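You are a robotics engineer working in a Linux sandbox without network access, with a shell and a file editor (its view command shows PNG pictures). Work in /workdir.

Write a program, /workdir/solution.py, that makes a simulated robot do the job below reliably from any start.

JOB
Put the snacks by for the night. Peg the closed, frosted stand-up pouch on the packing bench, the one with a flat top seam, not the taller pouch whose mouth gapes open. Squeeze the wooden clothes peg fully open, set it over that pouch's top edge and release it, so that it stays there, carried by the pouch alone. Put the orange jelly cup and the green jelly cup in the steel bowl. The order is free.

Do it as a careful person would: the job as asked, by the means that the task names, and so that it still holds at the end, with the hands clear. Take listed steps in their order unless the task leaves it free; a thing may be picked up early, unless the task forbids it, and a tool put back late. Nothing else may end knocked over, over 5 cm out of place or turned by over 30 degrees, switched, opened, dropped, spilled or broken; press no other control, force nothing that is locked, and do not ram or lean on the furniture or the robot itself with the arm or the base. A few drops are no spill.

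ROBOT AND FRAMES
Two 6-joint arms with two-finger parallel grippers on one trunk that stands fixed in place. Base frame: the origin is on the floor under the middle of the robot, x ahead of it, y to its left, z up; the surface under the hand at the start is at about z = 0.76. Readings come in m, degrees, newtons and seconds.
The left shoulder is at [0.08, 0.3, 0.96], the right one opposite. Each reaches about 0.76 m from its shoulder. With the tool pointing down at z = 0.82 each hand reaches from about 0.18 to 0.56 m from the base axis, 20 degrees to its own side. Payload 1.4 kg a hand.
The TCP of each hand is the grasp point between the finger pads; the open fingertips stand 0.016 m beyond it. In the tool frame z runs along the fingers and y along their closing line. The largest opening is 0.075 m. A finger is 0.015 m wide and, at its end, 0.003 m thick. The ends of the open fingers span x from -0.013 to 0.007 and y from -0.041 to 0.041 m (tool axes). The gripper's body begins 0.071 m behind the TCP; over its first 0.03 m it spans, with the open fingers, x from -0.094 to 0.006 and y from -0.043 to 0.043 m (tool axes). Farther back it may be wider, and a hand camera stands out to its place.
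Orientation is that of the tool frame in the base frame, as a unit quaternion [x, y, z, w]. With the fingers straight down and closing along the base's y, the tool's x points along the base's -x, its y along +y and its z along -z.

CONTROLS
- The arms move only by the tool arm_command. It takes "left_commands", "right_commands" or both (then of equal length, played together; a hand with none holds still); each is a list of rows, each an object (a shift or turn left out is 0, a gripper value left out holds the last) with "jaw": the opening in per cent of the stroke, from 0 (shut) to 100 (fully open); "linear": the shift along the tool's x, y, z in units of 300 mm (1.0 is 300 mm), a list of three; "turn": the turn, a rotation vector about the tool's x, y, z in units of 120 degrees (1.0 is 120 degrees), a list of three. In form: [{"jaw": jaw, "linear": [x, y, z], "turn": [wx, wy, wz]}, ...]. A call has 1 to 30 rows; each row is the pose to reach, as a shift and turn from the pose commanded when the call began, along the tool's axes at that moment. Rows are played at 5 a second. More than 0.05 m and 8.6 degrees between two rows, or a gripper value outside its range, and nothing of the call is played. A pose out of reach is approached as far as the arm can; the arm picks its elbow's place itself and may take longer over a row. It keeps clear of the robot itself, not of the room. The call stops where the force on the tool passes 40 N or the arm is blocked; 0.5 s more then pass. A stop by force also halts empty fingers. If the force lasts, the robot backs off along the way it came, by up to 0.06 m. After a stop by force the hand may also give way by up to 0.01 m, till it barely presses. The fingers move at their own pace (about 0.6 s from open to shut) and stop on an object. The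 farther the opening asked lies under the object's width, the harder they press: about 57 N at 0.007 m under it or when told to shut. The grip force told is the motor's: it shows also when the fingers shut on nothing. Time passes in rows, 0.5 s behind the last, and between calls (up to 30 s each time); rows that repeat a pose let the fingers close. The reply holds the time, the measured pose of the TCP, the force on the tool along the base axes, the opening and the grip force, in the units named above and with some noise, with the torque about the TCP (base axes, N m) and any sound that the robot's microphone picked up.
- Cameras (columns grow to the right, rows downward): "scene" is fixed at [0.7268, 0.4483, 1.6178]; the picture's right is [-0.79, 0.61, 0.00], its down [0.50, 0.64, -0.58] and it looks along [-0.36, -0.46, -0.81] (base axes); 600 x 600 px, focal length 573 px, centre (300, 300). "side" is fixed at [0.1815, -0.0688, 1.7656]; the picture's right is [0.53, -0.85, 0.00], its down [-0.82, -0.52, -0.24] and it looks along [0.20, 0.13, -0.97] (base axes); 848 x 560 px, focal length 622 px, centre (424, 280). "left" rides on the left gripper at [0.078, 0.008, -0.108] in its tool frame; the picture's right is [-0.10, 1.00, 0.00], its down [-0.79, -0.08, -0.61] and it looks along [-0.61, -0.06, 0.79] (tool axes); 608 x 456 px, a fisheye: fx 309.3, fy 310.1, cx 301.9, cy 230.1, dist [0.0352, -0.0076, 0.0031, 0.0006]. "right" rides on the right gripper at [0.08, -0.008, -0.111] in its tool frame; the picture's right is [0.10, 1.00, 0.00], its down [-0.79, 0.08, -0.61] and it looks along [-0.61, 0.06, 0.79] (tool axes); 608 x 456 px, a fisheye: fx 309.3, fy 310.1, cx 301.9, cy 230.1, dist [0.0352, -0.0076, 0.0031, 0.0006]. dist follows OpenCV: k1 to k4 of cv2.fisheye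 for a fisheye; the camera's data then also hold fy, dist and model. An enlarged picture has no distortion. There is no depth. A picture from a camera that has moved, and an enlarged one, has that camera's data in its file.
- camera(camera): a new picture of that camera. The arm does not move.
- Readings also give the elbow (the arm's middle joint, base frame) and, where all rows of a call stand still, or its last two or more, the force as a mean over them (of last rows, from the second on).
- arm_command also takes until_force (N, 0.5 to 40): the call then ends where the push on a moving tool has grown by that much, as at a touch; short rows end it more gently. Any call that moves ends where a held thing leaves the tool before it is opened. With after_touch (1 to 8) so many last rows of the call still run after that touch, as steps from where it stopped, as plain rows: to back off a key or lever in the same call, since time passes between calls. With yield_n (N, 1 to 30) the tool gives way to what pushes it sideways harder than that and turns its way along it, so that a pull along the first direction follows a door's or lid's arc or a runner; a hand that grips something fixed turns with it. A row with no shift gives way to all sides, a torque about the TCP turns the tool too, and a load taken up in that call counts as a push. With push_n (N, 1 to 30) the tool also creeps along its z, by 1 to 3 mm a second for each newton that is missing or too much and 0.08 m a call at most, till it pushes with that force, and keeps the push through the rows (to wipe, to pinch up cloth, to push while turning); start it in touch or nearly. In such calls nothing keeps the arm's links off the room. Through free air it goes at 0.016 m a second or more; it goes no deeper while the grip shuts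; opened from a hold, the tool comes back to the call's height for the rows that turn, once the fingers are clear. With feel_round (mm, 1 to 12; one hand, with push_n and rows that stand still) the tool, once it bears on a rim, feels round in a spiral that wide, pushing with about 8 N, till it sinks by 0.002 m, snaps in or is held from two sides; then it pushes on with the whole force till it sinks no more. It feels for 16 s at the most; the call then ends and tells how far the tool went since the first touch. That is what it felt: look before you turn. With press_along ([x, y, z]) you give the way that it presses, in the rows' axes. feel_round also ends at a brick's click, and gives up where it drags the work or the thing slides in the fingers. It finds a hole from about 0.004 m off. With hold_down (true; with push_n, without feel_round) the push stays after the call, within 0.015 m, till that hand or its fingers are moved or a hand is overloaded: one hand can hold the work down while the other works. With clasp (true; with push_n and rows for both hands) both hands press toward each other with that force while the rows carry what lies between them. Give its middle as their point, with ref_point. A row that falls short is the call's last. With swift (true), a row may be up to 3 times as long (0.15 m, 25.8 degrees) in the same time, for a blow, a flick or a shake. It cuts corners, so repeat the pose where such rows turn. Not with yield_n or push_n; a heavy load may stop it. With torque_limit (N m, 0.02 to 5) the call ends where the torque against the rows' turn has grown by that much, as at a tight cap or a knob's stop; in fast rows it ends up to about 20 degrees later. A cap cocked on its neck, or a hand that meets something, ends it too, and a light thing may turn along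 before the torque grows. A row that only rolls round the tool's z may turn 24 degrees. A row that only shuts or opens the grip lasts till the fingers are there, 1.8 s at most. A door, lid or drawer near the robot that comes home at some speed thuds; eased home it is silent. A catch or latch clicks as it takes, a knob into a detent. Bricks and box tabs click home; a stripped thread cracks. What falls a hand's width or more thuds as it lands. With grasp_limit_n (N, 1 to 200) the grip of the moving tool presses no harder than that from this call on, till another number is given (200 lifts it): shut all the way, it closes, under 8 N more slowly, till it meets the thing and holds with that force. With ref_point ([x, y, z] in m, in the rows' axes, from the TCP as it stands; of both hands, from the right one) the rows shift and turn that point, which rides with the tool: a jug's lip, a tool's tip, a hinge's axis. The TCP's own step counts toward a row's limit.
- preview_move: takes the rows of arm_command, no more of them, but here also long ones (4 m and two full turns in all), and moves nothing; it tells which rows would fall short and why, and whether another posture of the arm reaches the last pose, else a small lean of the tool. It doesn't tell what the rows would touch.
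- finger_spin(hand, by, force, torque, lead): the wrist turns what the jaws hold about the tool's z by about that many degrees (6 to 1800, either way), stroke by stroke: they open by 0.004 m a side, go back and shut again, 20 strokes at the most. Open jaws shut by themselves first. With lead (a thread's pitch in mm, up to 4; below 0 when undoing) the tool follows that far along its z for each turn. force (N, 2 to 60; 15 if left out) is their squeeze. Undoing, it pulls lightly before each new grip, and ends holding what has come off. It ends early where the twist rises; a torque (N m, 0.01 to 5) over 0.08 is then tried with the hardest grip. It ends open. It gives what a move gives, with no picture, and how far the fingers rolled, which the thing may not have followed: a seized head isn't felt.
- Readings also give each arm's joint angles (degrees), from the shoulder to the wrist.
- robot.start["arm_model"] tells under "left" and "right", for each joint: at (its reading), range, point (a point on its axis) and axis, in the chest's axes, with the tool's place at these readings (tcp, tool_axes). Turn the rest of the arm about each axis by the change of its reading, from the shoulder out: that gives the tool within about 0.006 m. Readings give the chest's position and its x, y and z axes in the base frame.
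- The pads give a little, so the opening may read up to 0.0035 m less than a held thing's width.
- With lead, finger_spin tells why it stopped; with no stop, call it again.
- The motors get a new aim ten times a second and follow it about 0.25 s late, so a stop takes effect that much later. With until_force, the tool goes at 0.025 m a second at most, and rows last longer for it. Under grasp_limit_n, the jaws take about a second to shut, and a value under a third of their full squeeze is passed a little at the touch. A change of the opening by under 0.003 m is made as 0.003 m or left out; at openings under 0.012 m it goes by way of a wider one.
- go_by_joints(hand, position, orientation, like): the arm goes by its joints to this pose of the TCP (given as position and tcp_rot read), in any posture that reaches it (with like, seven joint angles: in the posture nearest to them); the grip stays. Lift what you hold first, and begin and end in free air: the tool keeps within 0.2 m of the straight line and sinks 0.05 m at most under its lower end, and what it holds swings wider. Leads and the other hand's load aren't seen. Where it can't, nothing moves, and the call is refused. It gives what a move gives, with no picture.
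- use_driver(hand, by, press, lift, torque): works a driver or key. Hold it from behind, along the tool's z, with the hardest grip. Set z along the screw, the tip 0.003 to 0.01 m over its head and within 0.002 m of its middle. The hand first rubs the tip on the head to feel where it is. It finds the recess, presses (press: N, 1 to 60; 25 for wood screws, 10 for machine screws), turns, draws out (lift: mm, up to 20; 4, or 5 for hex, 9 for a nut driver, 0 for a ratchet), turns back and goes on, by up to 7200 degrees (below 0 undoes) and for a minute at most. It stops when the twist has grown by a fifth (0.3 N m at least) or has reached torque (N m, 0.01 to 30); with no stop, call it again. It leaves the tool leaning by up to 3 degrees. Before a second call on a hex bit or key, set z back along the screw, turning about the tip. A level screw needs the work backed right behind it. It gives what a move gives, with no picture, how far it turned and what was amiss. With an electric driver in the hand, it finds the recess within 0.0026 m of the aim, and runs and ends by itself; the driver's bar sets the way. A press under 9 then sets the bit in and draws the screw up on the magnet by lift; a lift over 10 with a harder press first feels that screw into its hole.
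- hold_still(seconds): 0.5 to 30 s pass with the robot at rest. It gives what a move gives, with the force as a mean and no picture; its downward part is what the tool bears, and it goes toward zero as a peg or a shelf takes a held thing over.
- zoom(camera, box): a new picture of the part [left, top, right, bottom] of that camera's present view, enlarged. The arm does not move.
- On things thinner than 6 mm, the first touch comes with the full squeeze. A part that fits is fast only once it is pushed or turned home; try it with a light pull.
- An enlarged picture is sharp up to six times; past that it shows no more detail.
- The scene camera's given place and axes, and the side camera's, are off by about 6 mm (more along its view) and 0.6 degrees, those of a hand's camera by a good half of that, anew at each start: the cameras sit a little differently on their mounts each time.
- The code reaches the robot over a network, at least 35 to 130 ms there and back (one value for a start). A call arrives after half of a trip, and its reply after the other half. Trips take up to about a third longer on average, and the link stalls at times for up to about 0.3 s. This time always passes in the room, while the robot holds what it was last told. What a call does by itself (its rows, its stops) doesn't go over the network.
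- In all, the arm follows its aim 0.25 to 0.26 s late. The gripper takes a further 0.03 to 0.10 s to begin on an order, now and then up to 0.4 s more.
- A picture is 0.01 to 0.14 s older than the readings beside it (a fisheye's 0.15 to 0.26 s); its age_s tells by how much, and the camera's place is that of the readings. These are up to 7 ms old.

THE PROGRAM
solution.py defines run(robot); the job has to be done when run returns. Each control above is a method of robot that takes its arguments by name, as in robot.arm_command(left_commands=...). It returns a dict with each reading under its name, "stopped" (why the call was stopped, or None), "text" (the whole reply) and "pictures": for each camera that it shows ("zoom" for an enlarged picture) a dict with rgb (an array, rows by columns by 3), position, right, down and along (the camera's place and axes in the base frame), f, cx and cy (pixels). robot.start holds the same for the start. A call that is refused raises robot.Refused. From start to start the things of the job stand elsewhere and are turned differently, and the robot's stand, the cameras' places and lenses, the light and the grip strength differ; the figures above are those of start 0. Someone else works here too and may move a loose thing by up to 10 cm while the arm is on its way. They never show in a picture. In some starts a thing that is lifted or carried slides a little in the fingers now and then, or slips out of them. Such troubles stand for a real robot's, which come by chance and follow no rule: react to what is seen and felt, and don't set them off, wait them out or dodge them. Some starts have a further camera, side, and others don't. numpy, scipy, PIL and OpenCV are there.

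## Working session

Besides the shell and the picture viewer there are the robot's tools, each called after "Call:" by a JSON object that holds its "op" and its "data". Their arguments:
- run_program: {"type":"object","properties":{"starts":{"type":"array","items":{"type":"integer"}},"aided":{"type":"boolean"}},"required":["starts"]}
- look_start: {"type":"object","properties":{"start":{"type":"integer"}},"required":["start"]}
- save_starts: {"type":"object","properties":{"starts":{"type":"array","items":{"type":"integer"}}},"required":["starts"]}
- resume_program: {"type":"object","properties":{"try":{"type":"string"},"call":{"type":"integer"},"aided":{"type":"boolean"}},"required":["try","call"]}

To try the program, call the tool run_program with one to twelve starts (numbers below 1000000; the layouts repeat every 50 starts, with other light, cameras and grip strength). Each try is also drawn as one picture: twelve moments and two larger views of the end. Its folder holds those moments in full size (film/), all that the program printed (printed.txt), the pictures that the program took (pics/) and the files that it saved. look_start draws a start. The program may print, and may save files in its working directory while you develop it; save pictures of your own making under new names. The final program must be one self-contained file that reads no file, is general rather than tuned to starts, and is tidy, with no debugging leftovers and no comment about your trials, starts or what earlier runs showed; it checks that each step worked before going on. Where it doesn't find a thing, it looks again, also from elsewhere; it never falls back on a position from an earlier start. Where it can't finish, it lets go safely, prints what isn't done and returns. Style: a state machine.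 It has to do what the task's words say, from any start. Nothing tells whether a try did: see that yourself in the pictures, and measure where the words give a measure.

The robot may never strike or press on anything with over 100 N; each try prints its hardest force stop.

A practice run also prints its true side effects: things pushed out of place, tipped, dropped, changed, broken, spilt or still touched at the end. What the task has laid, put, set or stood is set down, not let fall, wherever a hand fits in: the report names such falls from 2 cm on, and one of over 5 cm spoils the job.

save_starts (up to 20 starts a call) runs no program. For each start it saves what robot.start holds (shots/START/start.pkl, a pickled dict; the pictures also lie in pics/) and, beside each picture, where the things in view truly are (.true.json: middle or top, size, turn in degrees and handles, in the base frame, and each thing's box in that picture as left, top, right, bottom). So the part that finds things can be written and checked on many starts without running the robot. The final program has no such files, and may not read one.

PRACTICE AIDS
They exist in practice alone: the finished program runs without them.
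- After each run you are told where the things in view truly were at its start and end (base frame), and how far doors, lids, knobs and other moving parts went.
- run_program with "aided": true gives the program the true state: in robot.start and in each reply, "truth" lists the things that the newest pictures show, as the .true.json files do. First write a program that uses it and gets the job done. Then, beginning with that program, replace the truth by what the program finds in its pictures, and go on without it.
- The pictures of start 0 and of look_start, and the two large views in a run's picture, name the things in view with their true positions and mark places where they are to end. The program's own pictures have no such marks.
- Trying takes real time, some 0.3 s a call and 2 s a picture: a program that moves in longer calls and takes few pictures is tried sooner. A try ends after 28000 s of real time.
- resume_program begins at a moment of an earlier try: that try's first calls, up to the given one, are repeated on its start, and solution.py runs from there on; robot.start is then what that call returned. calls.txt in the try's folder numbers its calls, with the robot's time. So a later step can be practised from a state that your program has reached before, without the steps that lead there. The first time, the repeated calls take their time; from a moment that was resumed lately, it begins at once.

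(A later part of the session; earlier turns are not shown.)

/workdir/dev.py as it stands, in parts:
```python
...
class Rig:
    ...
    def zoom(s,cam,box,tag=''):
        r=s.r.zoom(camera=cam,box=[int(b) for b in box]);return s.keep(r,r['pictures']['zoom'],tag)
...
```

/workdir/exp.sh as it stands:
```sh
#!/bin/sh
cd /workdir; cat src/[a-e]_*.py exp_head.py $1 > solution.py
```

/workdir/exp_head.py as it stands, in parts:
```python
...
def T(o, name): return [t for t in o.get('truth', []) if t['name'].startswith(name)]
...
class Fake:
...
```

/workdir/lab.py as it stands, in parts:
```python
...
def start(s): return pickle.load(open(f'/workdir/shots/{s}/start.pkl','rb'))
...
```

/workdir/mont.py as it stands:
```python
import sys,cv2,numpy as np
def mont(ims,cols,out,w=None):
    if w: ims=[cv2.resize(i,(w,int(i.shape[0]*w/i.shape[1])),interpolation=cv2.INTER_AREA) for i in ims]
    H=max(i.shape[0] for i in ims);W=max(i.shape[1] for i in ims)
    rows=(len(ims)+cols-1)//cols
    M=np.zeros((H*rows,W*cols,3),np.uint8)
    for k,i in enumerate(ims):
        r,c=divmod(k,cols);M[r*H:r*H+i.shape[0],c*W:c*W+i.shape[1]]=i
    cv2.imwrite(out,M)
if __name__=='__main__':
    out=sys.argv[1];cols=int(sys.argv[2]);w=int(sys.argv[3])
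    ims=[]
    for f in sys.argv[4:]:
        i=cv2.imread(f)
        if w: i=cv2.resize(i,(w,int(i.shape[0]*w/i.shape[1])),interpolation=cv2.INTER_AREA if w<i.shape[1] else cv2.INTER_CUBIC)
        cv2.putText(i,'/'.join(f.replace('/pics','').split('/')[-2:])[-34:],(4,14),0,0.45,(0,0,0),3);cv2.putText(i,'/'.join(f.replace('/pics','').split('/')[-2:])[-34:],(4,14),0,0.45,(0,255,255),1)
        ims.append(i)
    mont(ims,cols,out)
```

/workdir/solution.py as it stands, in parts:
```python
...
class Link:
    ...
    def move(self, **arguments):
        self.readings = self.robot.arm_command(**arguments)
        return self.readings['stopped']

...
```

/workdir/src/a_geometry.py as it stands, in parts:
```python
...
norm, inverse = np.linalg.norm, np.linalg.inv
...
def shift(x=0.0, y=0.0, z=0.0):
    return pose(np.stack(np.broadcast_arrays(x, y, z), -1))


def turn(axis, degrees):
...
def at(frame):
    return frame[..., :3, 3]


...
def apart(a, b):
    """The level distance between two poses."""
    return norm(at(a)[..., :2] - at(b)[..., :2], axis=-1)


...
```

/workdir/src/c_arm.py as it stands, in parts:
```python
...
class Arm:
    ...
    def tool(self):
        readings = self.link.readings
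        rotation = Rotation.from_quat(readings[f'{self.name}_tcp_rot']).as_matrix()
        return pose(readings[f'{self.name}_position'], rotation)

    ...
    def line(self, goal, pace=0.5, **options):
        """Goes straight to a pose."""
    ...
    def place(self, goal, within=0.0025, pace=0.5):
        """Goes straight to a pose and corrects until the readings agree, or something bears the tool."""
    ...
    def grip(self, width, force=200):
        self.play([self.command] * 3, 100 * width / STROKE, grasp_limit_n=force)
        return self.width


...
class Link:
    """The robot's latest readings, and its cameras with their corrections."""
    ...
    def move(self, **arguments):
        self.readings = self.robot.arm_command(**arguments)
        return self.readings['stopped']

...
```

Call:
{"op": "run_program", "data": {"starts": [27,28,29,30,31,32,33,34,35,36]}}

```text
start 27: the program ran to its end; ended at 370 s after 193 calls; force stops 0; side effects: none; picture: runs/126_start27/film.png
truly, at the start (base frame, m): clothes peg jaw middle [0.492, -0.102, 0.769], turned to -0.0 degrees (shut 0.0, open 12.0); clothes peg middle [0.497, -0.102, 0.763], turned -178.0 degrees; green wafer roll pouch middle [0.619, 0.115, 0.84], turned -177.0 degrees; jelly cup middle [0.42, 0.082, 0.771], turned -73.0 degrees; steel mixing bowl middle [0.659, -0.273, 0.805], turned 63.0 degrees; jelly cup middle [0.329, -0.169, 0.771], turned -52.0 degrees; memo pad middle [0.579, 0.23, 0.764], turned -110.0 degrees; sealer timer dial middle [0.561, -0.465, 0.791], turned to 0.0 degrees (shut 0.0, open 240.0); clear wrapper middle [0.621, 0.261, 0.76], its own corners [[0.588, 0.299, 0.76], [0.58, 0.23, 0.76], [0.655, 0.222, 0.76], [0.662, 0.291,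 0.76]], 100% lying open; sealer arm middle [0.713, -0.47, 0.902], turned to -0.0 degrees (shut 0.0, open 20.0); heat sealer middle [0.73, -0.47, 0.809], turned -90.0 degrees; tea carton flap middle [0.727, 0.112, 0.768], turned to 52.0 degrees (shut 0.0, open 88.0)
truly, at the end (base frame, m): clothes peg jaw middle [0.587, 0.112, 0.948], turned to 7.2 degrees (shut 0.0, open 12.0); clothes peg middle [0.588, 0.105, 0.953], turned -175.0 degrees; green wafer roll pouch middle [0.619, 0.116, 0.84], turned -175.0 degrees; jelly cup middle [0.656, -0.297, 0.775], turned -104.0 degrees; steel mixing bowl middle [0.659, -0.273, 0.805], turned 63.0 degrees; jelly cup middle [0.64, -0.256, 0.775], turned -87.0 degrees; sealer timer dial middle [0.561, -0.465, 0.791], turned to 0.0 degrees (shut 0.0, open 240.0); memo pad middle [0.579, 0.23, 0.764], turned -110.0 degrees; clear wrapper middle [0.621, 0.261, 0.76], its own corners [[0.588, 0.299, 0.76], [0.58, 0.23, 0.76], [0.655, 0.222, 0.76], [0.662, 0.291, 0.76]], 100% lying open; sealer arm middle [0.713, -0.47, 0.902], turned to -0.0 degrees (shut 0.0, open 20.0)
truly, parts that move: clothes peg jaw turns from 0 (shut) to 12 (open) degrees: -0 at the start, -0 to 12 on the way, 7.2 at the end; sealer timer dial turns from 0 (shut) to 240 (open) degrees: 0 at the start, 0 to 0 on the way, 0 at the end; sealer arm turns from 0 (shut) to 20 (open) degrees: -0 at the start, -0 to -0 on the way, -0 at the end; tea carton flap turns from 0 (shut) to 88 (open) degrees: 52 at the start, 52 to 52 on the way, 52 at the end
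All done.

start 28: the program ran to its end; ended at 466 s after 249 calls; force stops 0; side effects: none; picture: runs/126_start28/film.png
truly, at the start (base frame, m): clothes peg jaw middle [0.34, 0.022, 0.769], turned to -0.0 degrees (shut 0.0, open 12.0); clothes peg middle [0.338, 0.018, 0.763], turned 64.0 degrees; green wafer roll pouch middle [0.552, 0.111, 0.84], turned 110.0 degrees; jelly cup middle [0.39, 0.241, 0.771], turned 133.0 degrees; steel mixing bowl middle [0.622, -0.134, 0.805], turned -136.0 degrees; jelly cup middle [0.237, -0.084, 0.771], turned -120.0 degrees; sealer timer dial middle [0.511, -0.365, 0.791], turned to 0.0 degrees (shut 0.0, open 240.0); memo pad middle [0.529, 0.33, 0.764], turned -110.0 degrees; clear wrapper middle [0.571, 0.361, 0.76], its own corners [[0.538, 0.399, 0.76], [0.53, 0.33, 0.76], [0.605, 0.322, 0.76], [0.612, 0.391, 0.76]], 100% lying open; sealer arm middle [0.663, -0.37, 0.902], turned to -0.0 degrees (shut 0.0, open 20.0); heat sealer middle [0.68, -0.37, 0.809], turned -90.0 degrees; tea carton flap middle [0.677, 0.212, 0.768], turned to 52.0 degrees (shut 0.0, open 88.0); foil tea packet middle [0.745, 0.217, 0.77], turned 94.0 degrees; tea carton middle [0.743, 0.217, 0.772], turned 94.0 degrees; spiral biscuit middle [0.807, 0.437, 0.777], turned 137.0 degrees; spiral biscuit middle [0.802, 0.463, 0.791], turned 128.0 degrees
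truly, at the end (base frame, m): clothes peg jaw middle [0.54, 0.12, 0.948], turned to 7.5 degrees (shut 0.0, open 12.0); clothes peg middle [0.546, 0.122, 0.953], turned 57.0 degrees; green wafer roll pouch middle [0.552, 0.111, 0.84], turned 110.0 degrees; jelly cup middle [0.638, -0.155, 0.775], turned 106.0 degrees; steel mixing bowl middle [0.622, -0.134, 0.805], turned -136.0 degrees; jelly cup middle [0.6, -0.125, 0.775], turned -109.0 degrees; sealer timer dial middle [0.511, -0.365, 0.791], turned to 0.0 degrees (shut 0.0, open 240.0); memo pad middle [0.529, 0.33, 0.764], turned -110.0 degrees; sealer arm middle [0.663, -0.37, 0.902], turned to -0.0 degrees (shut 0.0, open 20.0); clear wrapper middle [0.571, 0.361, 0.76], its own corners [[0.538, 0.399, 0.76], [0.53, 0.33, 0.76], [0.605, 0.322, 0.76], [0.612, 0.391, 0.76]], 100% lying open; heat sealer middle [0.68, -0.37, 0.809], turned -90.0 degrees; tea carton flap middle [0.677, 0.212, 0.768], turned to 52.0 degrees (shut 0.0, open 88.0)
truly, parts that move: clothes peg jaw turns from 0 (shut) to 12 (open) degrees: -0 at the start, -0 to 12 on the way, 7.5 at the end; sealer timer dial turns from 0 (shut) to 240 (open) degrees: 0 at the start, 0 to 0 on the way, 0 at the end; sealer arm turns from 0 (shut) to 20 (open) degrees: -0 at the start, -0 to -0 on the way, -0 at the end; tea carton flap turns from 0 (shut) to 88 (open) degrees: 52 at the start, 52 to 52 on the way, 52 at the end
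take: the green cup is not where it was
All done.

start 29: the program ran to its end; ended at 624 s after 320 calls; force stops 0; side effects: none; picture: runs/126_start29/film.png
truly, at the start (base frame, m): clothes peg jaw middle [0.398, -0.044, 0.769], turned to -0.0 degrees (shut 0.0, open 12.0); clothes peg middle [0.396, -0.04, 0.763], turned -62.0 degrees; green wafer roll pouch middle [0.479, 0.185, 0.84], turned -100.0 degrees; jelly cup middle [0.364, 0.209, 0.771], turned -136.0 degrees; steel mixing bowl middle [0.585, -0.189, 0.805], turned 85.0 degrees; jelly cup middle [0.364, -0.137, 0.771], turned 3.0 degrees; memo pad middle [0.579, 0.28, 0.764], turned -110.0 degrees; sealer timer dial middle [0.561, -0.415, 0.791], turned to 0.0 degrees (shut 0.0, open 240.0); clear wrapper middle [0.621, 0.311, 0.76], its own corners [[0.588, 0.349, 0.76], [0.58, 0.28, 0.76], [0.655, 0.272, 0.76], [0.662, 0.341, 0.76]], 100% lying open; sealer arm middle [0.713, -0.42, 0.902], turned to -0.0 degrees (shut 0.0, open 20.0); heat sealer middle [0.73, -0.42, 0.809], turned -90.0 degrees; tea carton flap middle [0.727, 0.162, 0.768], turned to 52.0 degrees (shut 0.0, open 88.0); foil tea packet middle [0.795, 0.167, 0.77], turned 94.0 degrees; tea carton middle [0.793, 0.167, 0.772], turned 94.0 degrees
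truly, at the end (base frame, m): clothes peg jaw middle [0.475, 0.156, 0.949], turned to 7.0 degrees (shut 0.0, open 12.0); clothes peg middle [0.482, 0.156, 0.953], turned -101.0 degrees; green wafer roll pouch middle [0.479, 0.184, 0.84], turned -100.0 degrees; jelly cup middle [0.578, -0.17, 0.775], turned 91.0 degrees; steel mixing bowl middle [0.585, -0.189, 0.805], turned 86.0 degrees; jelly cup middle [0.569, -0.207, 0.775], turned 18.0 degrees; sealer timer dial middle [0.561, -0.415, 0.791], turned to 0.0 degrees (shut 0.0, open 240.0); memo pad middle [0.579, 0.28, 0.764], turned -110.0 degrees; sealer arm middle [0.713, -0.42, 0.902], turned to -0.0 degrees (shut 0.0, open 20.0); clear wrapper middle [0.621, 0.311, 0.76], its own corners [[0.588, 0.349, 0.76], [0.58, 0.28, 0.76], [0.655, 0.272, 0.76], [0.662, 0.341, 0.76]], 100% lying open
truly, parts that move: clothes peg jaw turns from 0 (shut) to 12 (open) degrees: -0 at the start, -0 to 12 on the way, 7 at the end; sealer timer dial turns from 0 (shut) to 240 (open) degrees: 0 at the start, 0 to 0 on the way, 0 at the end; sealer arm turns from 0 (shut) to 20 (open) degrees: -0 at the start, -0 to -0 on the way, -0 at the end; tea carton flap turns from 0 (shut) to 88 (open) degrees: 52 at the start, 52 to 52 on the way, 52 at the end
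lift: the peg is not in the left hand
hover: the peg does not sit well between the fingers
All done.

start 30: the program ran to its end; ended at 601 s after 314 calls; force stops 0; side effects: none; picture: runs/126_start30/film.png
truly, at the start (base frame, m): clothes peg jaw middle [0.409, -0.067, 0.769], turned to -0.0 degrees (shut 0.0, open 12.0); clothes peg middle [0.406, -0.071, 0.763], turned 48.0 degrees; green wafer roll pouch middle [0.443, 0.075, 0.84], turned 144.0 degrees; jelly cup middle [0.328, 0.249, 0.771], turned 53.0 degrees; steel mixing bowl middle [0.651, -0.108, 0.805], turned -85.0 degrees; jelly cup middle [0.299, -0.085, 0.771], turned 170.0 degrees; memo pad middle [0.529, 0.28, 0.764], turned -110.0 degrees; sealer timer dial middle [0.511, -0.415, 0.791], turned to 0.0 degrees (shut 0.0, open 240.0); clear wrapper middle [0.571, 0.311, 0.76], its own corners [[0.538, 0.349, 0.76], [0.53, 0.28, 0.76], [0.605, 0.272, 0.76], [0.612, 0.341, 0.76]], 100% lying open; sealer arm middle [0.663, -0.42, 0.902], turned to -0.0 degrees (shut 0.0, open 20.0); heat sealer middle [0.68, -0.42, 0.809], turned -90.0 degrees; tea carton flap middle [0.677, 0.162, 0.768], turned to 52.0 degrees (shut 0.0, open 88.0); foil tea packet middle [0.745, 0.167, 0.77], turned 94.0 degrees; tea carton middle [0.743, 0.167, 0.772], turned 94.0 degrees; spiral biscuit middle [0.802, 0.413, 0.791], turned 128.0 degrees; spiral biscuit middle [0.807, 0.387, 0.777], turned 137.0 degrees
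truly, at the end (base frame, m): clothes peg jaw middle [0.423, 0.088, 0.949], turned to 7.3 degrees (shut 0.0, open 12.0); clothes peg middle [0.42, 0.082, 0.953], turned 142.0 degrees; green wafer roll pouch middle [0.443, 0.075, 0.84], turned 144.0 degrees; jelly cup middle [0.643, -0.082, 0.775], turned 7.0 degrees; steel mixing bowl middle [0.651, -0.106, 0.805], turned -86.0 degrees; jelly cup middle [0.664, -0.131, 0.775], turned 162.0 degrees; sealer timer dial middle [0.511, -0.415, 0.791], turned to 0.0 degrees (shut 0.0, open 240.0); memo pad middle [0.529, 0.28, 0.764], turned -110.0 degrees; sealer arm middle [0.663, -0.42, 0.902], turned to -0.0 degrees (shut 0.0, open 20.0); clear wrapper middle [0.571, 0.311, 0.76], its own corners [[0.538, 0.349, 0.76], [0.53, 0.28, 0.76], [0.605, 0.272, 0.76], [0.612, 0.341, 0.76]], 100% lying open; heat sealer middle [0.68, -0.42, 0.809], turned -90.0 degrees
truly, parts that move: clothes peg jaw turns from 0 (shut) to 12 (open) degrees: -0 at the start, -0 to 12 on the way, 7.3 at the end; sealer timer dial turns from 0 (shut) to 240 (open) degrees: 0 at the start, 0 to 0 on the way, 0 at the end; sealer arm turns from 0 (shut) to 20 (open) degrees: -0 at the start, -0 to -0 on the way, -0 at the end; tea carton flap turns from 0 (shut) to 88 (open) degrees: 52 at the start, 52 to 52 on the way, 52 at the end
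take: the green cup is not where it was
lift: the peg is not held so that it opens well
lift: the peg is not in the left hand
All done.

start 31: the program ran to its end; ended at 389 s after 212 calls; force stops 0; side effects: none; picture: runs/126_start31/film.png
truly, at the start (base frame, m): clothes peg jaw middle [0.387, 0.075, 0.769], turned to -0.0 degrees (shut 0.0, open 12.0); clothes peg middle [0.385, 0.079, 0.763], turned -67.0 degrees; green wafer roll pouch middle [0.624, 0.129, 0.84], turned 98.0 degrees; jelly cup middle [0.397, 0.165, 0.771], turned 103.0 degrees; steel mixing bowl middle [0.73, -0.144, 0.805], turned 92.0 degrees; jelly cup middle [0.391, -0.114, 0.771], turned 69.0 degrees; memo pad middle [0.579, 0.28, 0.764], turned -110.0 degrees; sealer timer dial middle [0.561, -0.415, 0.791], turned to 0.0 degrees (shut 0.0, open 240.0); clear wrapper middle [0.621, 0.311, 0.76], its own corners [[0.588, 0.349, 0.76], [0.58, 0.28, 0.76], [0.655, 0.272, 0.76], [0.662, 0.341, 0.76]], 100% lying open; sealer arm middle [0.713, -0.42, 0.902], turned to -0.0 degrees (shut 0.0, open 20.0); heat sealer middle [0.73, -0.42, 0.809], turned -90.0 degrees; tea carton flap middle [0.727, 0.162, 0.768], turned to 52.0 degrees (shut 0.0, open 88.0); foil tea packet middle [0.795, 0.167, 0.77], turned 94.0 degrees; tea carton middle [0.793, 0.167, 0.772], turned 94.0 degrees
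truly, at the end (base frame, m): clothes peg jaw middle [0.614, 0.142, 0.949], turned to 7.2 degrees (shut 0.0, open 12.0); clothes peg middle [0.62, 0.142, 0.954], turned 62.0 degrees; green wafer roll pouch middle [0.624, 0.129, 0.84], turned 98.0 degrees; jelly cup middle [0.744, -0.164, 0.775], turned 81.0 degrees; steel mixing bowl middle [0.73, -0.144, 0.805], turned 92.0 degrees; jelly cup middle [0.736, -0.119, 0.775], turned 33.0 degrees; sealer timer dial middle [0.561, -0.415, 0.791], turned to 0.0 degrees (shut 0.0, open 240.0); memo pad middle [0.579, 0.28, 0.764], turned -110.0 degrees; clear wrapper middle [0.621, 0.311, 0.76], its own corners [[0.588, 0.349, 0.76], [0.58, 0.28, 0.76], [0.655, 0.272, 0.76], [0.662, 0.341, 0.76]], 100% lying open; sealer arm middle [0.713, -0.42, 0.902], turned to -0.0 degrees (shut 0.0, open 20.0)
truly, parts that move: clothes peg jaw turns from 0 (shut) to 12 (open) degrees: -0 at the start, -0 to 12 on the way, 7.2 at the end; sealer timer dial turns from 0 (shut) to 240 (open) degrees: 0 at the start, 0 to 0 on the way, 0 at the end; sealer arm turns from 0 (shut) to 20 (open) degrees: -0 at the start, -0 to -0 on the way, -0 at the end; tea carton flap turns from 0 (shut) to 88 (open) degrees: 52 at the start, 52 to 52 on the way, 52 at the end
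take: the green cup is not where it was
All done.

start 32: the program ran to its end; ended at 624 s after 317 calls; force stops 0; side effects: none; picture: runs/126_start32/film.png
truly, at the start (base frame, m): clothes peg jaw middle [0.378, 0.097, 0.769], turned to -0.0 degrees (shut 0.0, open 12.0); clothes peg middle [0.382, 0.094, 0.763], turned 137.0 degrees; green wafer roll pouch middle [0.623, 0.117, 0.84], turned -138.0 degrees; jelly cup middle [0.44, 0.256, 0.771], turned -177.0 degrees; steel mixing bowl middle [0.708, -0.132, 0.805], turned -2.0 degrees; jelly cup middle [0.378, -0.18, 0.771], turned 92.0 degrees; sealer timer dial middle [0.561, -0.365, 0.791], turned to 0.0 degrees (shut 0.0, open 240.0); memo pad middle [0.579, 0.33, 0.764], turned -110.0 degrees; clear wrapper middle [0.621, 0.361, 0.76], its own corners [[0.588, 0.399, 0.76], [0.58, 0.33, 0.76], [0.655, 0.322, 0.76], [0.662, 0.391, 0.76]], 100% lying open; sealer arm middle [0.713, -0.37, 0.902], turned to -0.0 degrees (shut 0.0, open 20.0); heat sealer middle [0.73, -0.37, 0.809], turned -90.0 degrees; tea carton flap middle [0.727, 0.212, 0.768], turned to 52.0 degrees (shut 0.0, open 88.0); foil tea packet middle [0.795, 0.217, 0.77], turned 94.0 degrees; tea carton middle [0.793, 0.217, 0.772], turned 94.0 degrees
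truly, at the end (base frame, m): clothes peg jaw middle [0.594, 0.08, 0.949], turned to 5.2 degrees (shut 0.0, open 12.0); clothes peg middle [0.591, 0.085, 0.954], turned 177.0 degrees; green wafer roll pouch middle [0.623, 0.117, 0.84], turned -139.0 degrees; jelly cup middle [0.709, -0.109, 0.775], turned 138.0 degrees; steel mixing bowl middle [0.708, -0.132, 0.805], turned -1.0 degrees; jelly cup middle [0.719, -0.152, 0.775], turned 101.0 degrees; sealer timer dial middle [0.561, -0.365, 0.791], turned to 0.0 degrees (shut 0.0, open 240.0); memo pad middle [0.579, 0.33, 0.764], turned -110.0 degrees; sealer arm middle [0.713, -0.37, 0.902], turned to -0.0 degrees (shut 0.0, open 20.0); clear wrapper middle [0.621, 0.361, 0.76], its own corners [[0.588, 0.399, 0.76], [0.58, 0.33, 0.76], [0.655, 0.322, 0.76], [0.662, 0.391, 0.76]], 100% lying open
truly, parts that move: clothes peg jaw turns from 0 (shut) to 12 (open) degrees: -0 at the start, -0 to 12 on the way, 5.2 at the end; sealer timer dial turns from 0 (shut) to 240 (open) degrees: 0 at the start, 0 to 0 on the way, 0 at the end; sealer arm turns from 0 (shut) to 20 (open) degrees: -0 at the start, -0 to -0 on the way, -0 at the end; tea carton flap turns from 0 (shut) to 88 (open) degrees: 52 at the start, 52 to 52 on the way, 52 at the end
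hover: the right arm cannot reach
All done.

start 33: the program ran to its end; ended at 563 s after 385 calls; force stops 0; side effects: none; picture: runs/126_start33/film.png
truly, at the start (base frame, m): clothes peg jaw middle [0.445, -0.047, 0.769], turned to -0.0 degrees (shut 0.0, open 12.0); clothes peg middle [0.448, -0.043, 0.763], turned -130.0 degrees; green wafer roll pouch middle [0.628, 0.034, 0.84], turned -161.0 degrees; jelly cup middle [0.456, 0.035, 0.771], turned -52.0 degrees; steel mixing bowl middle [0.636, -0.24, 0.805], turned -106.0 degrees; jelly cup middle [0.361, -0.039, 0.771], turned 25.0 degrees; sealer timer dial middle [0.611, -0.415, 0.791], turned to 0.0 degrees (shut 0.0, open 240.0); memo pad middle [0.629, 0.28, 0.764], turned -110.0 degrees; clear wrapper middle [0.671, 0.311, 0.76], its own corners [[0.638, 0.349, 0.76], [0.63, 0.28, 0.76], [0.705, 0.272, 0.76], [0.712, 0.341, 0.76]], 100% lying open; sealer arm middle [0.763, -0.42, 0.902], turned to -0.0 degrees (shut 0.0, open 20.0); heat sealer middle [0.78, -0.42, 0.809], turned -90.0 degrees; tea carton flap middle [0.777, 0.162, 0.768], turned to 52.0 degrees (shut 0.0, open 88.0)
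truly, at the end (base frame, m): clothes peg jaw middle [1.075, -0.399, 0.769], turned to -0.0 degrees (shut 0.0, open 12.0); clothes peg middle [1.079, -0.397, 0.763], turned -144.0 degrees; green wafer roll pouch middle [0.628, 0.034, 0.84], turned -161.0 degrees; jelly cup middle [0.627, -0.227, 0.775], turned -138.0 degrees; steel mixing bowl middle [0.636, -0.24, 0.805], turned -106.0 degrees; jelly cup middle [0.63, -0.263, 0.775], turned 23.0 degrees; sealer timer dial middle [0.611, -0.415, 0.791], turned to 0.0 degrees (shut 0.0, open 240.0); memo pad middle [0.629, 0.28, 0.764], turned -110.0 degrees; clear wrapper middle [0.671, 0.311, 0.76], its own corners [[0.638, 0.349, 0.76], [0.63, 0.28, 0.76], [0.705, 0.272, 0.76], [0.712, 0.341, 0.76]], 100% lying open; sealer arm middle [0.763, -0.42, 0.902], turned to -0.0 degrees (shut 0.0, open 20.0)
truly, parts that move: clothes peg jaw turns from 0 (shut) to 12 (open) degrees: -0 at the start, -0 to -0 on the way, -0 at the end; sealer timer dial turns from 0 (shut) to 240 (open) degrees: 0 at the start, 0 to 0 on the way, 0 at the end; sealer arm turns from 0 (shut) to 20 (open) degrees: -0 at the start, -0 to -0 on the way, -0 at the end; tea carton flap turns from 0 (shut) to 88 (open) degrees: 52 at the start, 52 to 52 on the way, 52 at the end
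lift: the peg is not in the right hand
take: no hand can get at the peg
inspect: the peg is not where it was
The peg is not to be found.
The peg is not to be found.
The peg is not to be found.
Not done: the peg on the closed pouch

start 34: the program ran to its end; ended at 495 s after 255 calls; force stops 0; side effects: none; picture: runs/126_start34/film.png
truly, at the start (base frame, m): clothes peg jaw middle [0.378, 0.07, 0.769], turned to -0.0 degrees (shut 0.0, open 12.0); clothes peg middle [0.381, 0.074, 0.763], turned -127.0 degrees; green wafer roll pouch middle [0.468, 0.113, 0.84], turned 92.0 degrees; jelly cup middle [0.399, 0.22, 0.771], turned -155.0 degrees; steel mixing bowl middle [0.601, -0.183, 0.805], turned 152.0 degrees; jelly cup middle [0.306, -0.198, 0.771], turned -94.0 degrees; sealer timer dial middle [0.561, -0.365, 0.791], turned to 0.0 degrees (shut 0.0, open 240.0); memo pad middle [0.579, 0.33, 0.764], turned -110.0 degrees; clear wrapper middle [0.621, 0.361, 0.76], its own corners [[0.588, 0.399, 0.76], [0.58, 0.33, 0.76], [0.655, 0.322, 0.76], [0.662, 0.391, 0.76]], 100% lying open; sealer arm middle [0.713, -0.37, 0.902], turned to -0.0 degrees (shut 0.0, open 20.0); heat sealer middle [0.73, -0.37, 0.809], turned -90.0 degrees; tea carton flap middle [0.727, 0.212, 0.768], turned to 52.0 degrees (shut 0.0, open 88.0); foil tea packet middle [0.795, 0.217, 0.77], turned 94.0 degrees; tea carton middle [0.793, 0.217, 0.772], turned 94.0 degrees
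truly, at the end (base frame, m): clothes peg jaw middle [0.465, 0.085, 0.948], turned to 5.9 degrees (shut 0.0, open 12.0); clothes peg middle [0.472, 0.086, 0.953], turned -15.0 degrees; green wafer roll pouch middle [0.468, 0.113, 0.84], turned 91.0 degrees; jelly cup middle [0.608, -0.205, 0.775], turned -108.0 degrees; steel mixing bowl middle [0.601, -0.183, 0.805], turned 152.0 degrees; jelly cup middle [0.586, -0.173, 0.775], turned -159.0 degrees; sealer timer dial middle [0.561, -0.365, 0.791], turned to 0.0 degrees (shut 0.0, open 240.0); memo pad middle [0.579, 0.33, 0.764], turned -110.0 degrees; sealer arm middle [0.713, -0.37, 0.902], turned to -0.0 degrees (shut 0.0, open 20.0); clear wrapper middle [0.621, 0.361, 0.76], its own corners [[0.588, 0.399, 0.76], [0.58, 0.33, 0.76], [0.655, 0.322, 0.76], [0.662, 0.391, 0.76]], 100% lying open
truly, parts that move: clothes peg jaw turns from 0 (shut) to 12 (open) degrees: -0 at the start, -0 to 12 on the way, 5.9 at the end; sealer timer dial turns from 0 (shut) to 240 (open) degrees: 0 at the start, 0 to 0 on the way, 0 at the end; sealer arm turns from 0 (shut) to 20 (open) degrees: -0 at the start, -0 to -0 on the way, -0 at the end; tea carton flap turns from 0 (shut) to 88 (open) degrees: 52 at the start, 52 to 52 on the way, 52 at the end
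All done.

start 35: the program ran to its end; ended at 598 s after 294 calls; force stops 0; side effects: none; picture: runs/126_start35/film.png
truly, at the start (base frame, m): clothes peg jaw middle [0.373, 0.02, 0.769], turned to -0.0 degrees (shut 0.0, open 12.0); clothes peg middle [0.374, 0.015, 0.763], turned 102.0 degrees; green wafer roll pouch middle [0.625, 0.135, 0.84], turned 31.0 degrees; jelly cup middle [0.374, 0.346, 0.771], turned 59.0 degrees; steel mixing bowl middle [0.721, -0.069, 0.805], turned 121.0 degrees; jelly cup middle [0.385, -0.076, 0.771], turned -95.0 degrees; sealer timer dial middle [0.561, -0.365, 0.791], turned to 0.0 degrees (shut 0.0, open 240.0); memo pad middle [0.579, 0.33, 0.764], turned -110.0 degrees; clear wrapper middle [0.621, 0.361, 0.76], its own corners [[0.588, 0.399, 0.76], [0.58, 0.33, 0.76], [0.655, 0.322, 0.76], [0.662, 0.391, 0.76]], 100% lying open; sealer arm middle [0.713, -0.37, 0.902], turned to -0.0 degrees (shut 0.0, open 20.0); heat sealer middle [0.73, -0.37, 0.809], turned -90.0 degrees; tea carton flap middle [0.727, 0.212, 0.768], turned to 52.0 degrees (shut 0.0, open 88.0); foil tea packet middle [0.795, 0.217, 0.77], turned 94.0 degrees; tea carton middle [0.793, 0.217, 0.772], turned 94.0 degrees
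truly, at the end (base frame, m): clothes peg jaw middle [0.587, 0.106, 0.949], turned to 3.5 degrees (shut 0.0, open 12.0); clothes peg middle [0.584, 0.112, 0.953], turned -143.0 degrees; green wafer roll pouch middle [0.624, 0.134, 0.84], turned 32.0 degrees; jelly cup middle [0.723, -0.045, 0.775], turned -62.0 degrees; steel mixing bowl middle [0.721, -0.069, 0.805], turned 121.0 degrees; jelly cup middle [0.741, -0.077, 0.775], turned -112.0 degrees; sealer timer dial middle [0.561, -0.365, 0.791], turned to 0.0 degrees (shut 0.0, open 240.0); memo pad middle [0.579, 0.33, 0.764], turned -110.0 degrees; sealer arm middle [0.713, -0.37, 0.902], turned to -0.0 degrees (shut 0.0, open 20.0); clear wrapper middle [0.621, 0.361, 0.76], its own corners [[0.588, 0.399, 0.76], [0.58, 0.33, 0.76], [0.655, 0.322, 0.76], [0.662, 0.391, 0.76]], 100% lying open
truly, parts that move: clothes peg jaw turns from 0 (shut) to 12 (open) degrees: -0 at the start, -0 to 12 on the way, 3.5 at the end; sealer timer dial turns from 0 (shut) to 240 (open) degrees: 0 at the start, 0 to 0 on the way, 0 at the end; sealer arm turns from 0 (shut) to 20 (open) degrees: -0 at the start, -0 to -0 on the way, -0 at the end; tea carton flap turns from 0 (shut) to 88 (open) degrees: 52 at the start, 52 to 52 on the way, 52 at the end
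take: the peg is not where it was
All done.

start 36: the program ran to its end; ended at 444 s after 246 calls; force stops 0; side effects: none; picture: runs/126_start36/film.png
truly, at the start (base frame, m): clothes peg jaw middle [0.406, 0.067, 0.769], turned to -0.0 degrees (shut 0.0, open 12.0); clothes peg middle [0.41, 0.065, 0.763], turned 150.0 degrees; green wafer roll pouch middle [0.642, 0.122, 0.84], turned -8.0 degrees; jelly cup middle [0.354, 0.214, 0.771], turned 106.0 degrees; steel mixing bowl middle [0.643, -0.172, 0.805], turned 51.0 degrees; jelly cup middle [0.353, -0.279, 0.771], turned -170.0 degrees; memo pad middle [0.579, 0.28, 0.764], turned -110.0 degrees; sealer timer dial middle [0.561, -0.415, 0.791], turned to 0.0 degrees (shut 0.0, open 240.0); clear wrapper middle [0.621, 0.311, 0.76], its own corners [[0.588, 0.349, 0.76], [0.58, 0.28, 0.76], [0.655, 0.272, 0.76], [0.662, 0.341, 0.76]], 100% lying open; sealer arm middle [0.713, -0.42, 0.902], turned to -0.0 degrees (shut 0.0, open 20.0); heat sealer middle [0.73, -0.42, 0.809], turned -90.0 degrees; tea carton flap middle [0.727, 0.162, 0.768], turned to 52.0 degrees (shut 0.0, open 88.0); foil tea packet middle [0.795, 0.167, 0.77], turned 94.0 degrees; tea carton middle [0.793, 0.167, 0.772], turned 94.0 degrees
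truly, at the end (base frame, m): clothes peg jaw middle [0.618, 0.122, 0.949], turned to 6.1 degrees (shut 0.0, open 12.0); clothes peg middle [0.619, 0.129, 0.953], turned 123.0 degrees; green wafer roll pouch middle [0.642, 0.122, 0.84], turned -8.0 degrees; jelly cup middle [0.653, -0.195, 0.775], turned 58.0 degrees; steel mixing bowl middle [0.643, -0.172, 0.805], turned 51.0 degrees; jelly cup middle [0.632, -0.157, 0.775], turned -159.0 degrees; sealer timer dial middle [0.561, -0.415, 0.791], turned to 0.0 degrees (shut 0.0, open 240.0); memo pad middle [0.579, 0.28, 0.764], turned -110.0 degrees; clear wrapper middle [0.621, 0.311, 0.76], its own corners [[0.588, 0.349, 0.76], [0.58, 0.28, 0.76], [0.655, 0.272, 0.76], [0.662, 0.341, 0.76]], 100% lying open; sealer arm middle [0.713, -0.42, 0.902], turned to -0.0 degrees (shut 0.0, open 20.0)
truly, parts that move: clothes peg jaw turns from 0 (shut) to 12 (open) degrees: -0 at the start, -0 to 12 on the way, 6.1 at the end; sealer timer dial turns from 0 (shut) to 240 (open) degrees: 0 at the start, 0 to 0 on the way, 0 at the end; sealer arm turns from 0 (shut) to 20 (open) degrees: -0 at the start, -0 to -0 on the way, -0 at the end; tea carton flap turns from 0 (shut) to 88 (open) degrees: 52 at the start, 52 to 52 on the way, 52 at the end
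take: the green cup is not where it was
All done.
```

```bash
cd /workdir; cp solution.py final_126.py; ls runs/126_start33 | head; cat runs/126_start33/printed.txt; awk '{print $1,$2,$4}' runs/126_start33/calls.txt | sed -n 85,190p | sed 's/arm_command/A/; s/zoom/z/; s/camera/c/' | tr '\n' '|'; ls runs/126_start33/pics | sed -n 55,125p | tr '\n' ' '
```

```text
calls.txt
film
film.png
pics
printed.txt
solution.py
lift: the peg is not in the right hand
take: no hand can get at the peg
inspect: the peg is not where it was
The peg is not to be found.
The peg is not to be found.
The peg is not to be found.
Not done: the peg on the closed pouch
85 144.9 c|86 145.2 z|87 146.3 z|88 151.3 A|89 151.4 c|90 151.8 z|91 152.8 z|92 153.5 c|93 153.7 z|94 154.7 z|95 161.3 A|96 164.4 A|97 164.5 z|98 170.1 A|99 171.4 A|100 171.5 z|101 174.6 A|102 174.7 z|103 177.6 A|104 177.8 z|105 181.1 A|106 181.2 z|107 183.6 A|108 183.7 z|109 186.8 A|110 186.9 z|111 190.4 A|112 190.5 z|113 193.6 A|114 193.7 z|115 197.1 A|116 198.7 A|117 206.2 A|118 208.8 A|119 210.3 A|120 212.0 A|121 213.2 A|122 214.5 A|123 216.3 A|124 218.0 A|125 219.8 A|126 226.5 A|127 228.2 A|128 228.3 c|129 228.7 z|130 229.9 z|131 234.4 A|132 234.5 c|133 235.0 z|134 236.2 z|135 237.1 c|136 237.3 z|137 238.2 z|138 242.2 A|139 247.4 A|140 247.6 z|141 250.7 A|142 250.8 z|143 254.1 A|144 254.2 z|145 257.9 A|146 258.0 z|147 261.6 A|148 261.8 z|149 265.5 A|150 268.0 A|151 270.2 A|152 276.9 A|153 277.0 c|154 277.6 z|155 279.1 z|156 280.2 z|157 281.4 c|158 281.9 z|159 285.6 A|160 285.8 c|161 286.3 z|162 287.3 z|163 288.1 z|164 289.1 z|165 289.7 c|166 290.1 z|167 290.8 c|168 293.6 A|169 295.7 A|170 295.8 c|171 296.3 z|172 297.8 z|173 299.0 z|174 299.9 c|175 300.4 z|176 301.4 c|177 303.6 A|178 305.8 A|179 305.9 c|180 306.4 z|181 308.0 z|182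 309.2 z|183 310.5 z|184 311.7 c|185 312.2 z|186 313.3 c|187 315.5 A|188 319.3 A|189 319.5 c|190 319.9 z|053_side.json 053_side.png 054_zoom.json 054_zoom.png 055_zoom.json 055_zoom.png 057_zoom.json 057_zoom.png 060_side.json 060_side.png 061_zoom.json 061_zoom.png 062_zoom.json 062_zoom.png 063_scene.json 063_scene.png 064_zoom.json 064_zoom.png 065_zoom.json 065_zoom.png 066_right.json 066_right.png 067_zoom.json 067_zoom.png 071_zoom.json 071_zoom.png 072_zoom.json 072_zoom.png 075_zoom.json 075_zoom.png 077_zoom.json 077_zoom.png 079_zoom.json 079_zoom.png 086_right.json 086_right.png 100_side.json 100_side.png 101_zoom.json 101_zoom.png 102_zoom.json 102_zoom.png 103_side.json 103_side.png 104_zoom.json 104_zoom.png 105_zoom.json 105_zoom.png 108_side.json 108_side.png 109_zoom.json 109_zoom.png 110_zoom.json 110_zoom.png 111_right.json 111_right.png 112_zoom.json 112_zoom.png 113_zoom.json 113_zoom.png 117_zoom.json 117_zoom.png 121_zoom.json 121_zoom.png 123_zoom.json 123_zoom.png 125_zoom.json 125_zoom.png 128_zoom.json 128_zoom.png 130_zoom.json 
```

View /workdir/runs/126_start33/film.png

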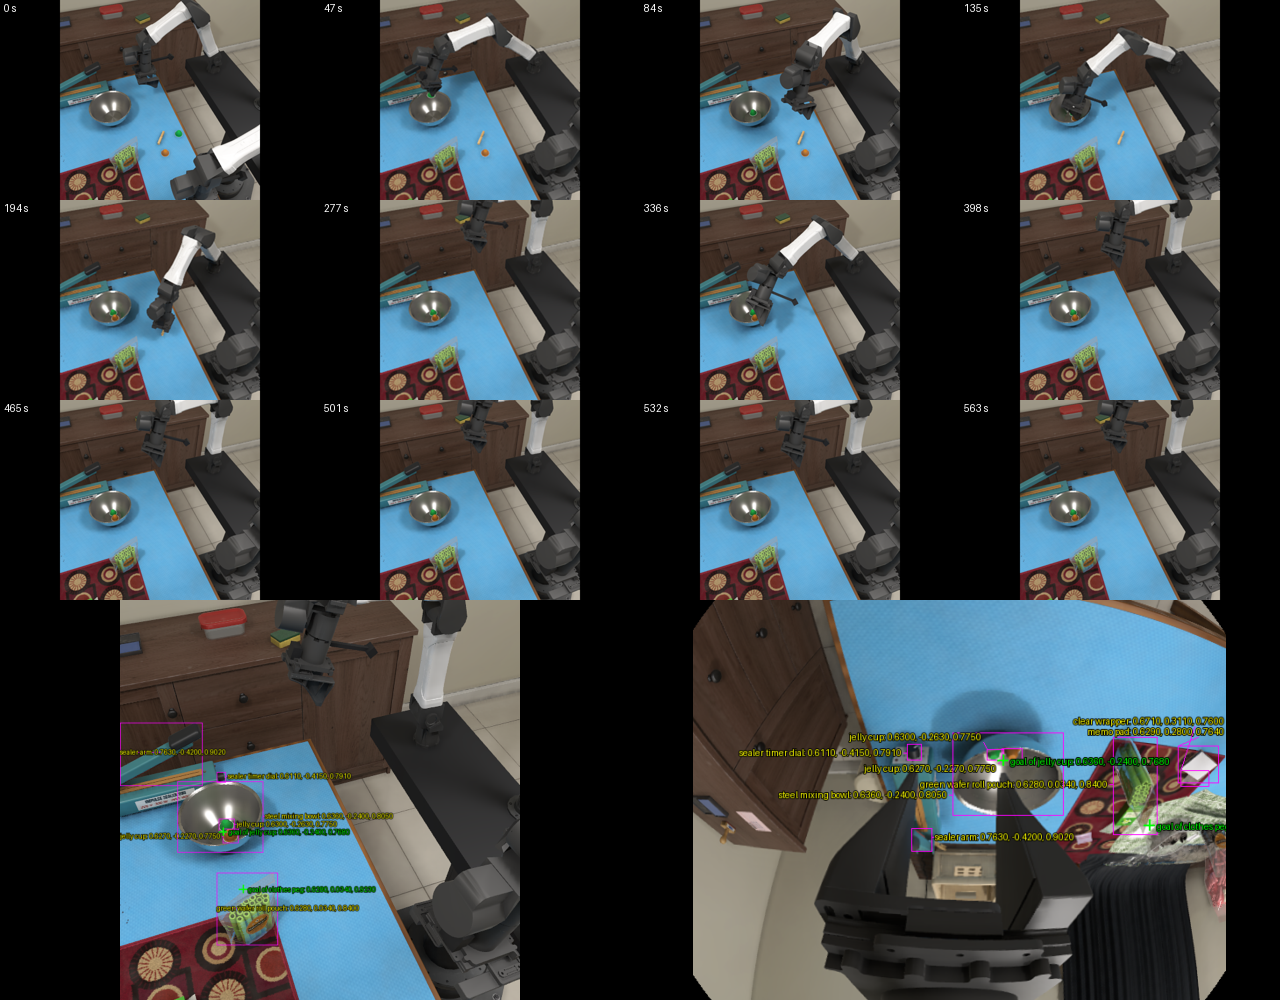

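```bash
cd /workdir/runs/126_start33/pics && ls *.png | sed -n '/130_zoom/,$p' | head -22 | tr '\n' ' '; F=$(ls *.png | sed -n '/130_zoom/,$p' | head -20 | tail -16); cd /workdir; python3 mont.py v/m.jpg 4 340 $(for f in $F; do echo runs/126_start33/pics/$f; done)
```

```text
130_zoom.png 132_zoom.png 134_zoom.png 137_zoom.png 153_side.png 154_zoom.png 155_zoom.png 158_side.png 159_zoom.png 160_zoom.png 161_right.png 162_zoom.png 163_zoom.png 167_zoom.png 169_zoom.png 171_zoom.png 174_zoom.png 176_zoom.png 182_side.png 183_zoom.png 184_zoom.png 185_zoom.png 
```

View /workdir/v/m.jpg

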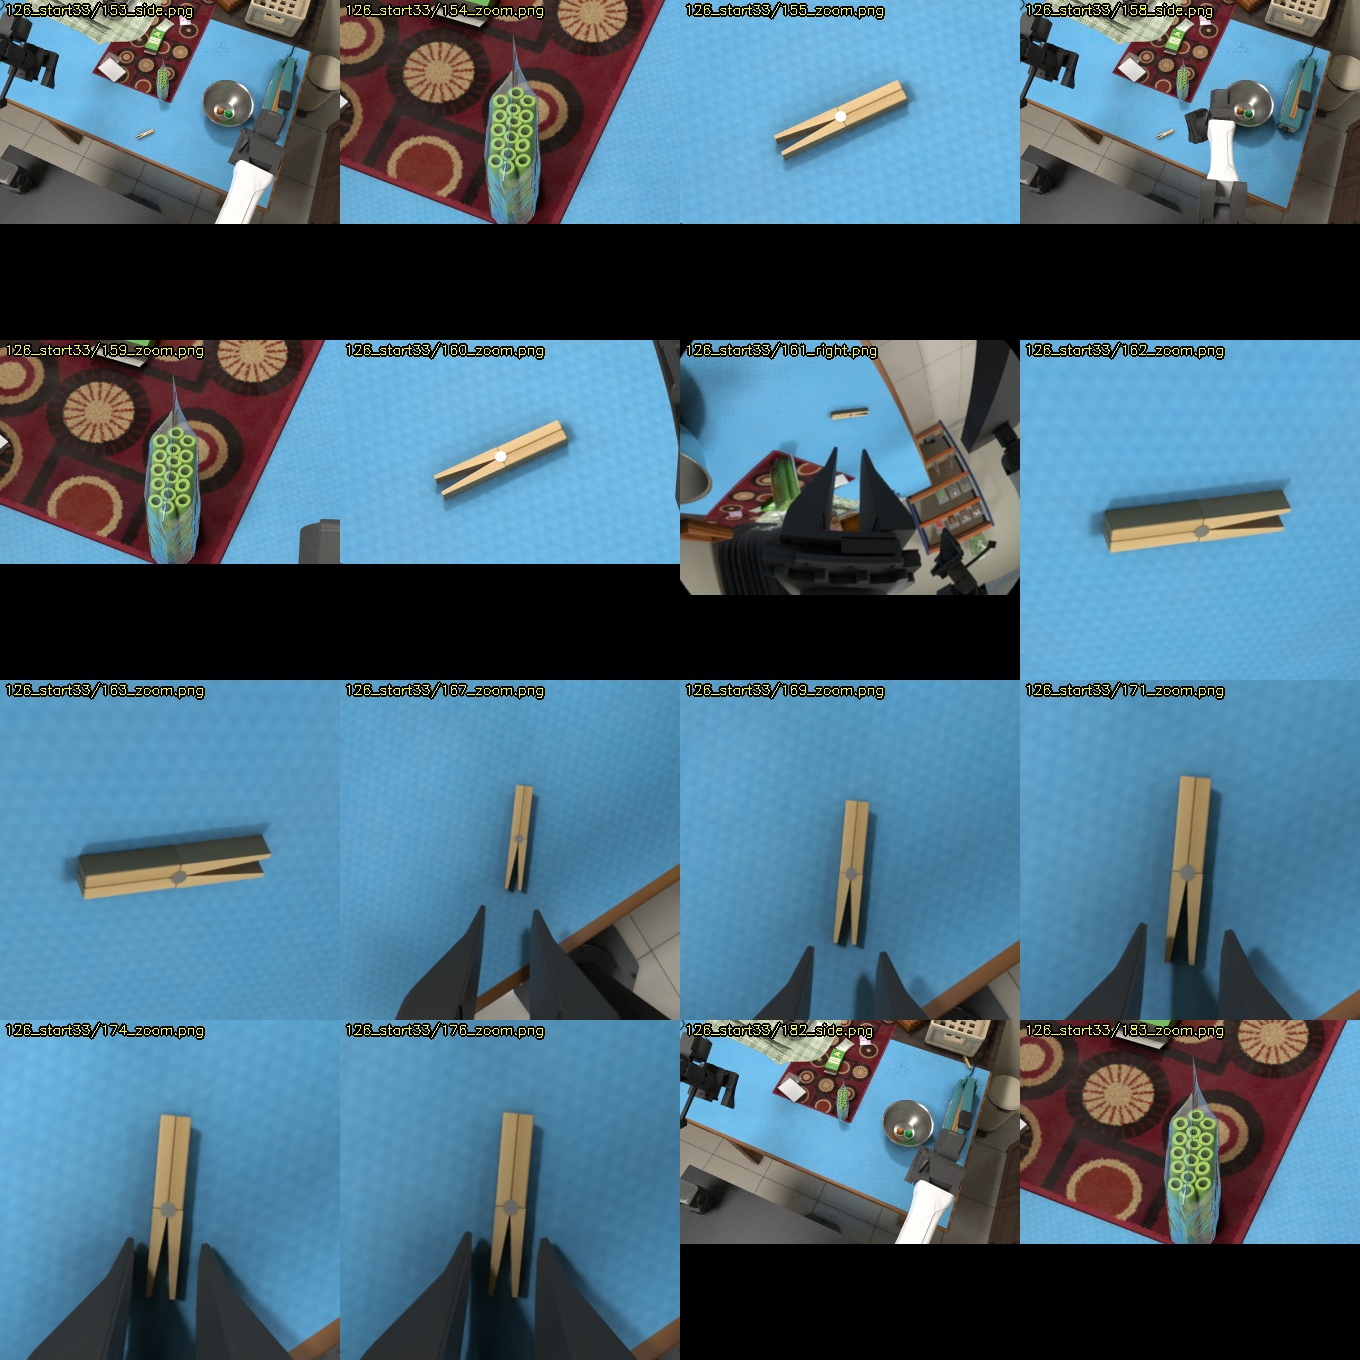

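```bash
cd /workdir && cat > x_sq.py <<'E'
def run(robot):
    import time
    F = Fake(robot); o = robot.hold_still(seconds=0.5); F.start.update({k: v for k, v in o.items() if k != 'pictures'})
    L = Link(F); arm = L.arms['right']
    robot.zoom(camera='right', box=[200, 150, 400, 350])
    def peg():
        o = L.readings
        j = T(o, 'clothes peg jaw'); p = [t for t in T(o, 'clothes peg') if t['name'] == 'clothes peg']
        if not j or not p or 'yaw' not in p[0]: return None, None, None
        return shift(*j[0]['pivot'][:2], 0.765) @ turn(Z, p[0]['yaw']), j[0]['now'], p[0]['tilt']
    arm.grip(0.028); P0 = peg()[0]; T0 = arm.tool.copy(); rel = inverse(P0) @ T0
    rng = np.random.default_rng(1); log = open('trials.txt', 'w', buffering=1)
    arm.line(shift(z=0.01) @ arm.tool)
    t0 = time.time()
    for k in range(70):
        P, _, tilt = peg()
        if P is None or apart(P, P0) > 0.14 or abs(tilt - 90) > 15 or time.time() - t0 > 330: print('END', k, tilt); break
        mode = 'BCDA'[k % 4]
        goal = P @ shift(rng.uniform(-.004, .004), 0, rng.uniform(-.003, .002)) @ rel
        arm.place(shift(z=0.008) @ goal, 0.004); arm.place(goal, 0.0018, 0.3)
        P = peg()[0]; off = (at(inverse(P) @ arm.tool) - at(rel)) * 1000; fz = L.readings['right_contact_force'][2]
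        mid = ''
        if mode == 'B': arm.grip(0.013)
        if mode == 'D': arm.grip(0, 10); mid = arm.width
        if mode == 'C':
            arm.grip(0.013)
            L.move(right_commands=[{'jaw': w / 0.75, 'linear': [1e-9, 0, 0]} for w in (10, 10, 7, 7, 4, 4, 1, 1)], grasp_limit_n=200); mid = arm.width
        arm.grip(0, 200); w, f = arm.width, arm.squeeze
        Q, jaw, _ = peg()
        if Q is None: print(k, mode, off, 'GONE', file=log); break
        arm.grip(0, 28); f2 = arm.squeeze
        print(k, mode, off, f'fz {fz} slide {at(inverse(P) @ Q)[X] * 1000:.0f} w {w * 1000:.1f} F {f:.0f} {f2:.0f} jaw {jaw} {mid}', file=log)
        if w > 0.005:
            arm.grip(0, 3)
            if apart(Q, P0) > 0.015: arm.line(shift(z=0.003) @ T0, 0.4); arm.line(T0, 0.3)
        arm.grip(0.028)
        arm.line(shift(z=0.012) @ arm.tool)
E
./exp.sh x_sq.py
```

```text
(no output)
```

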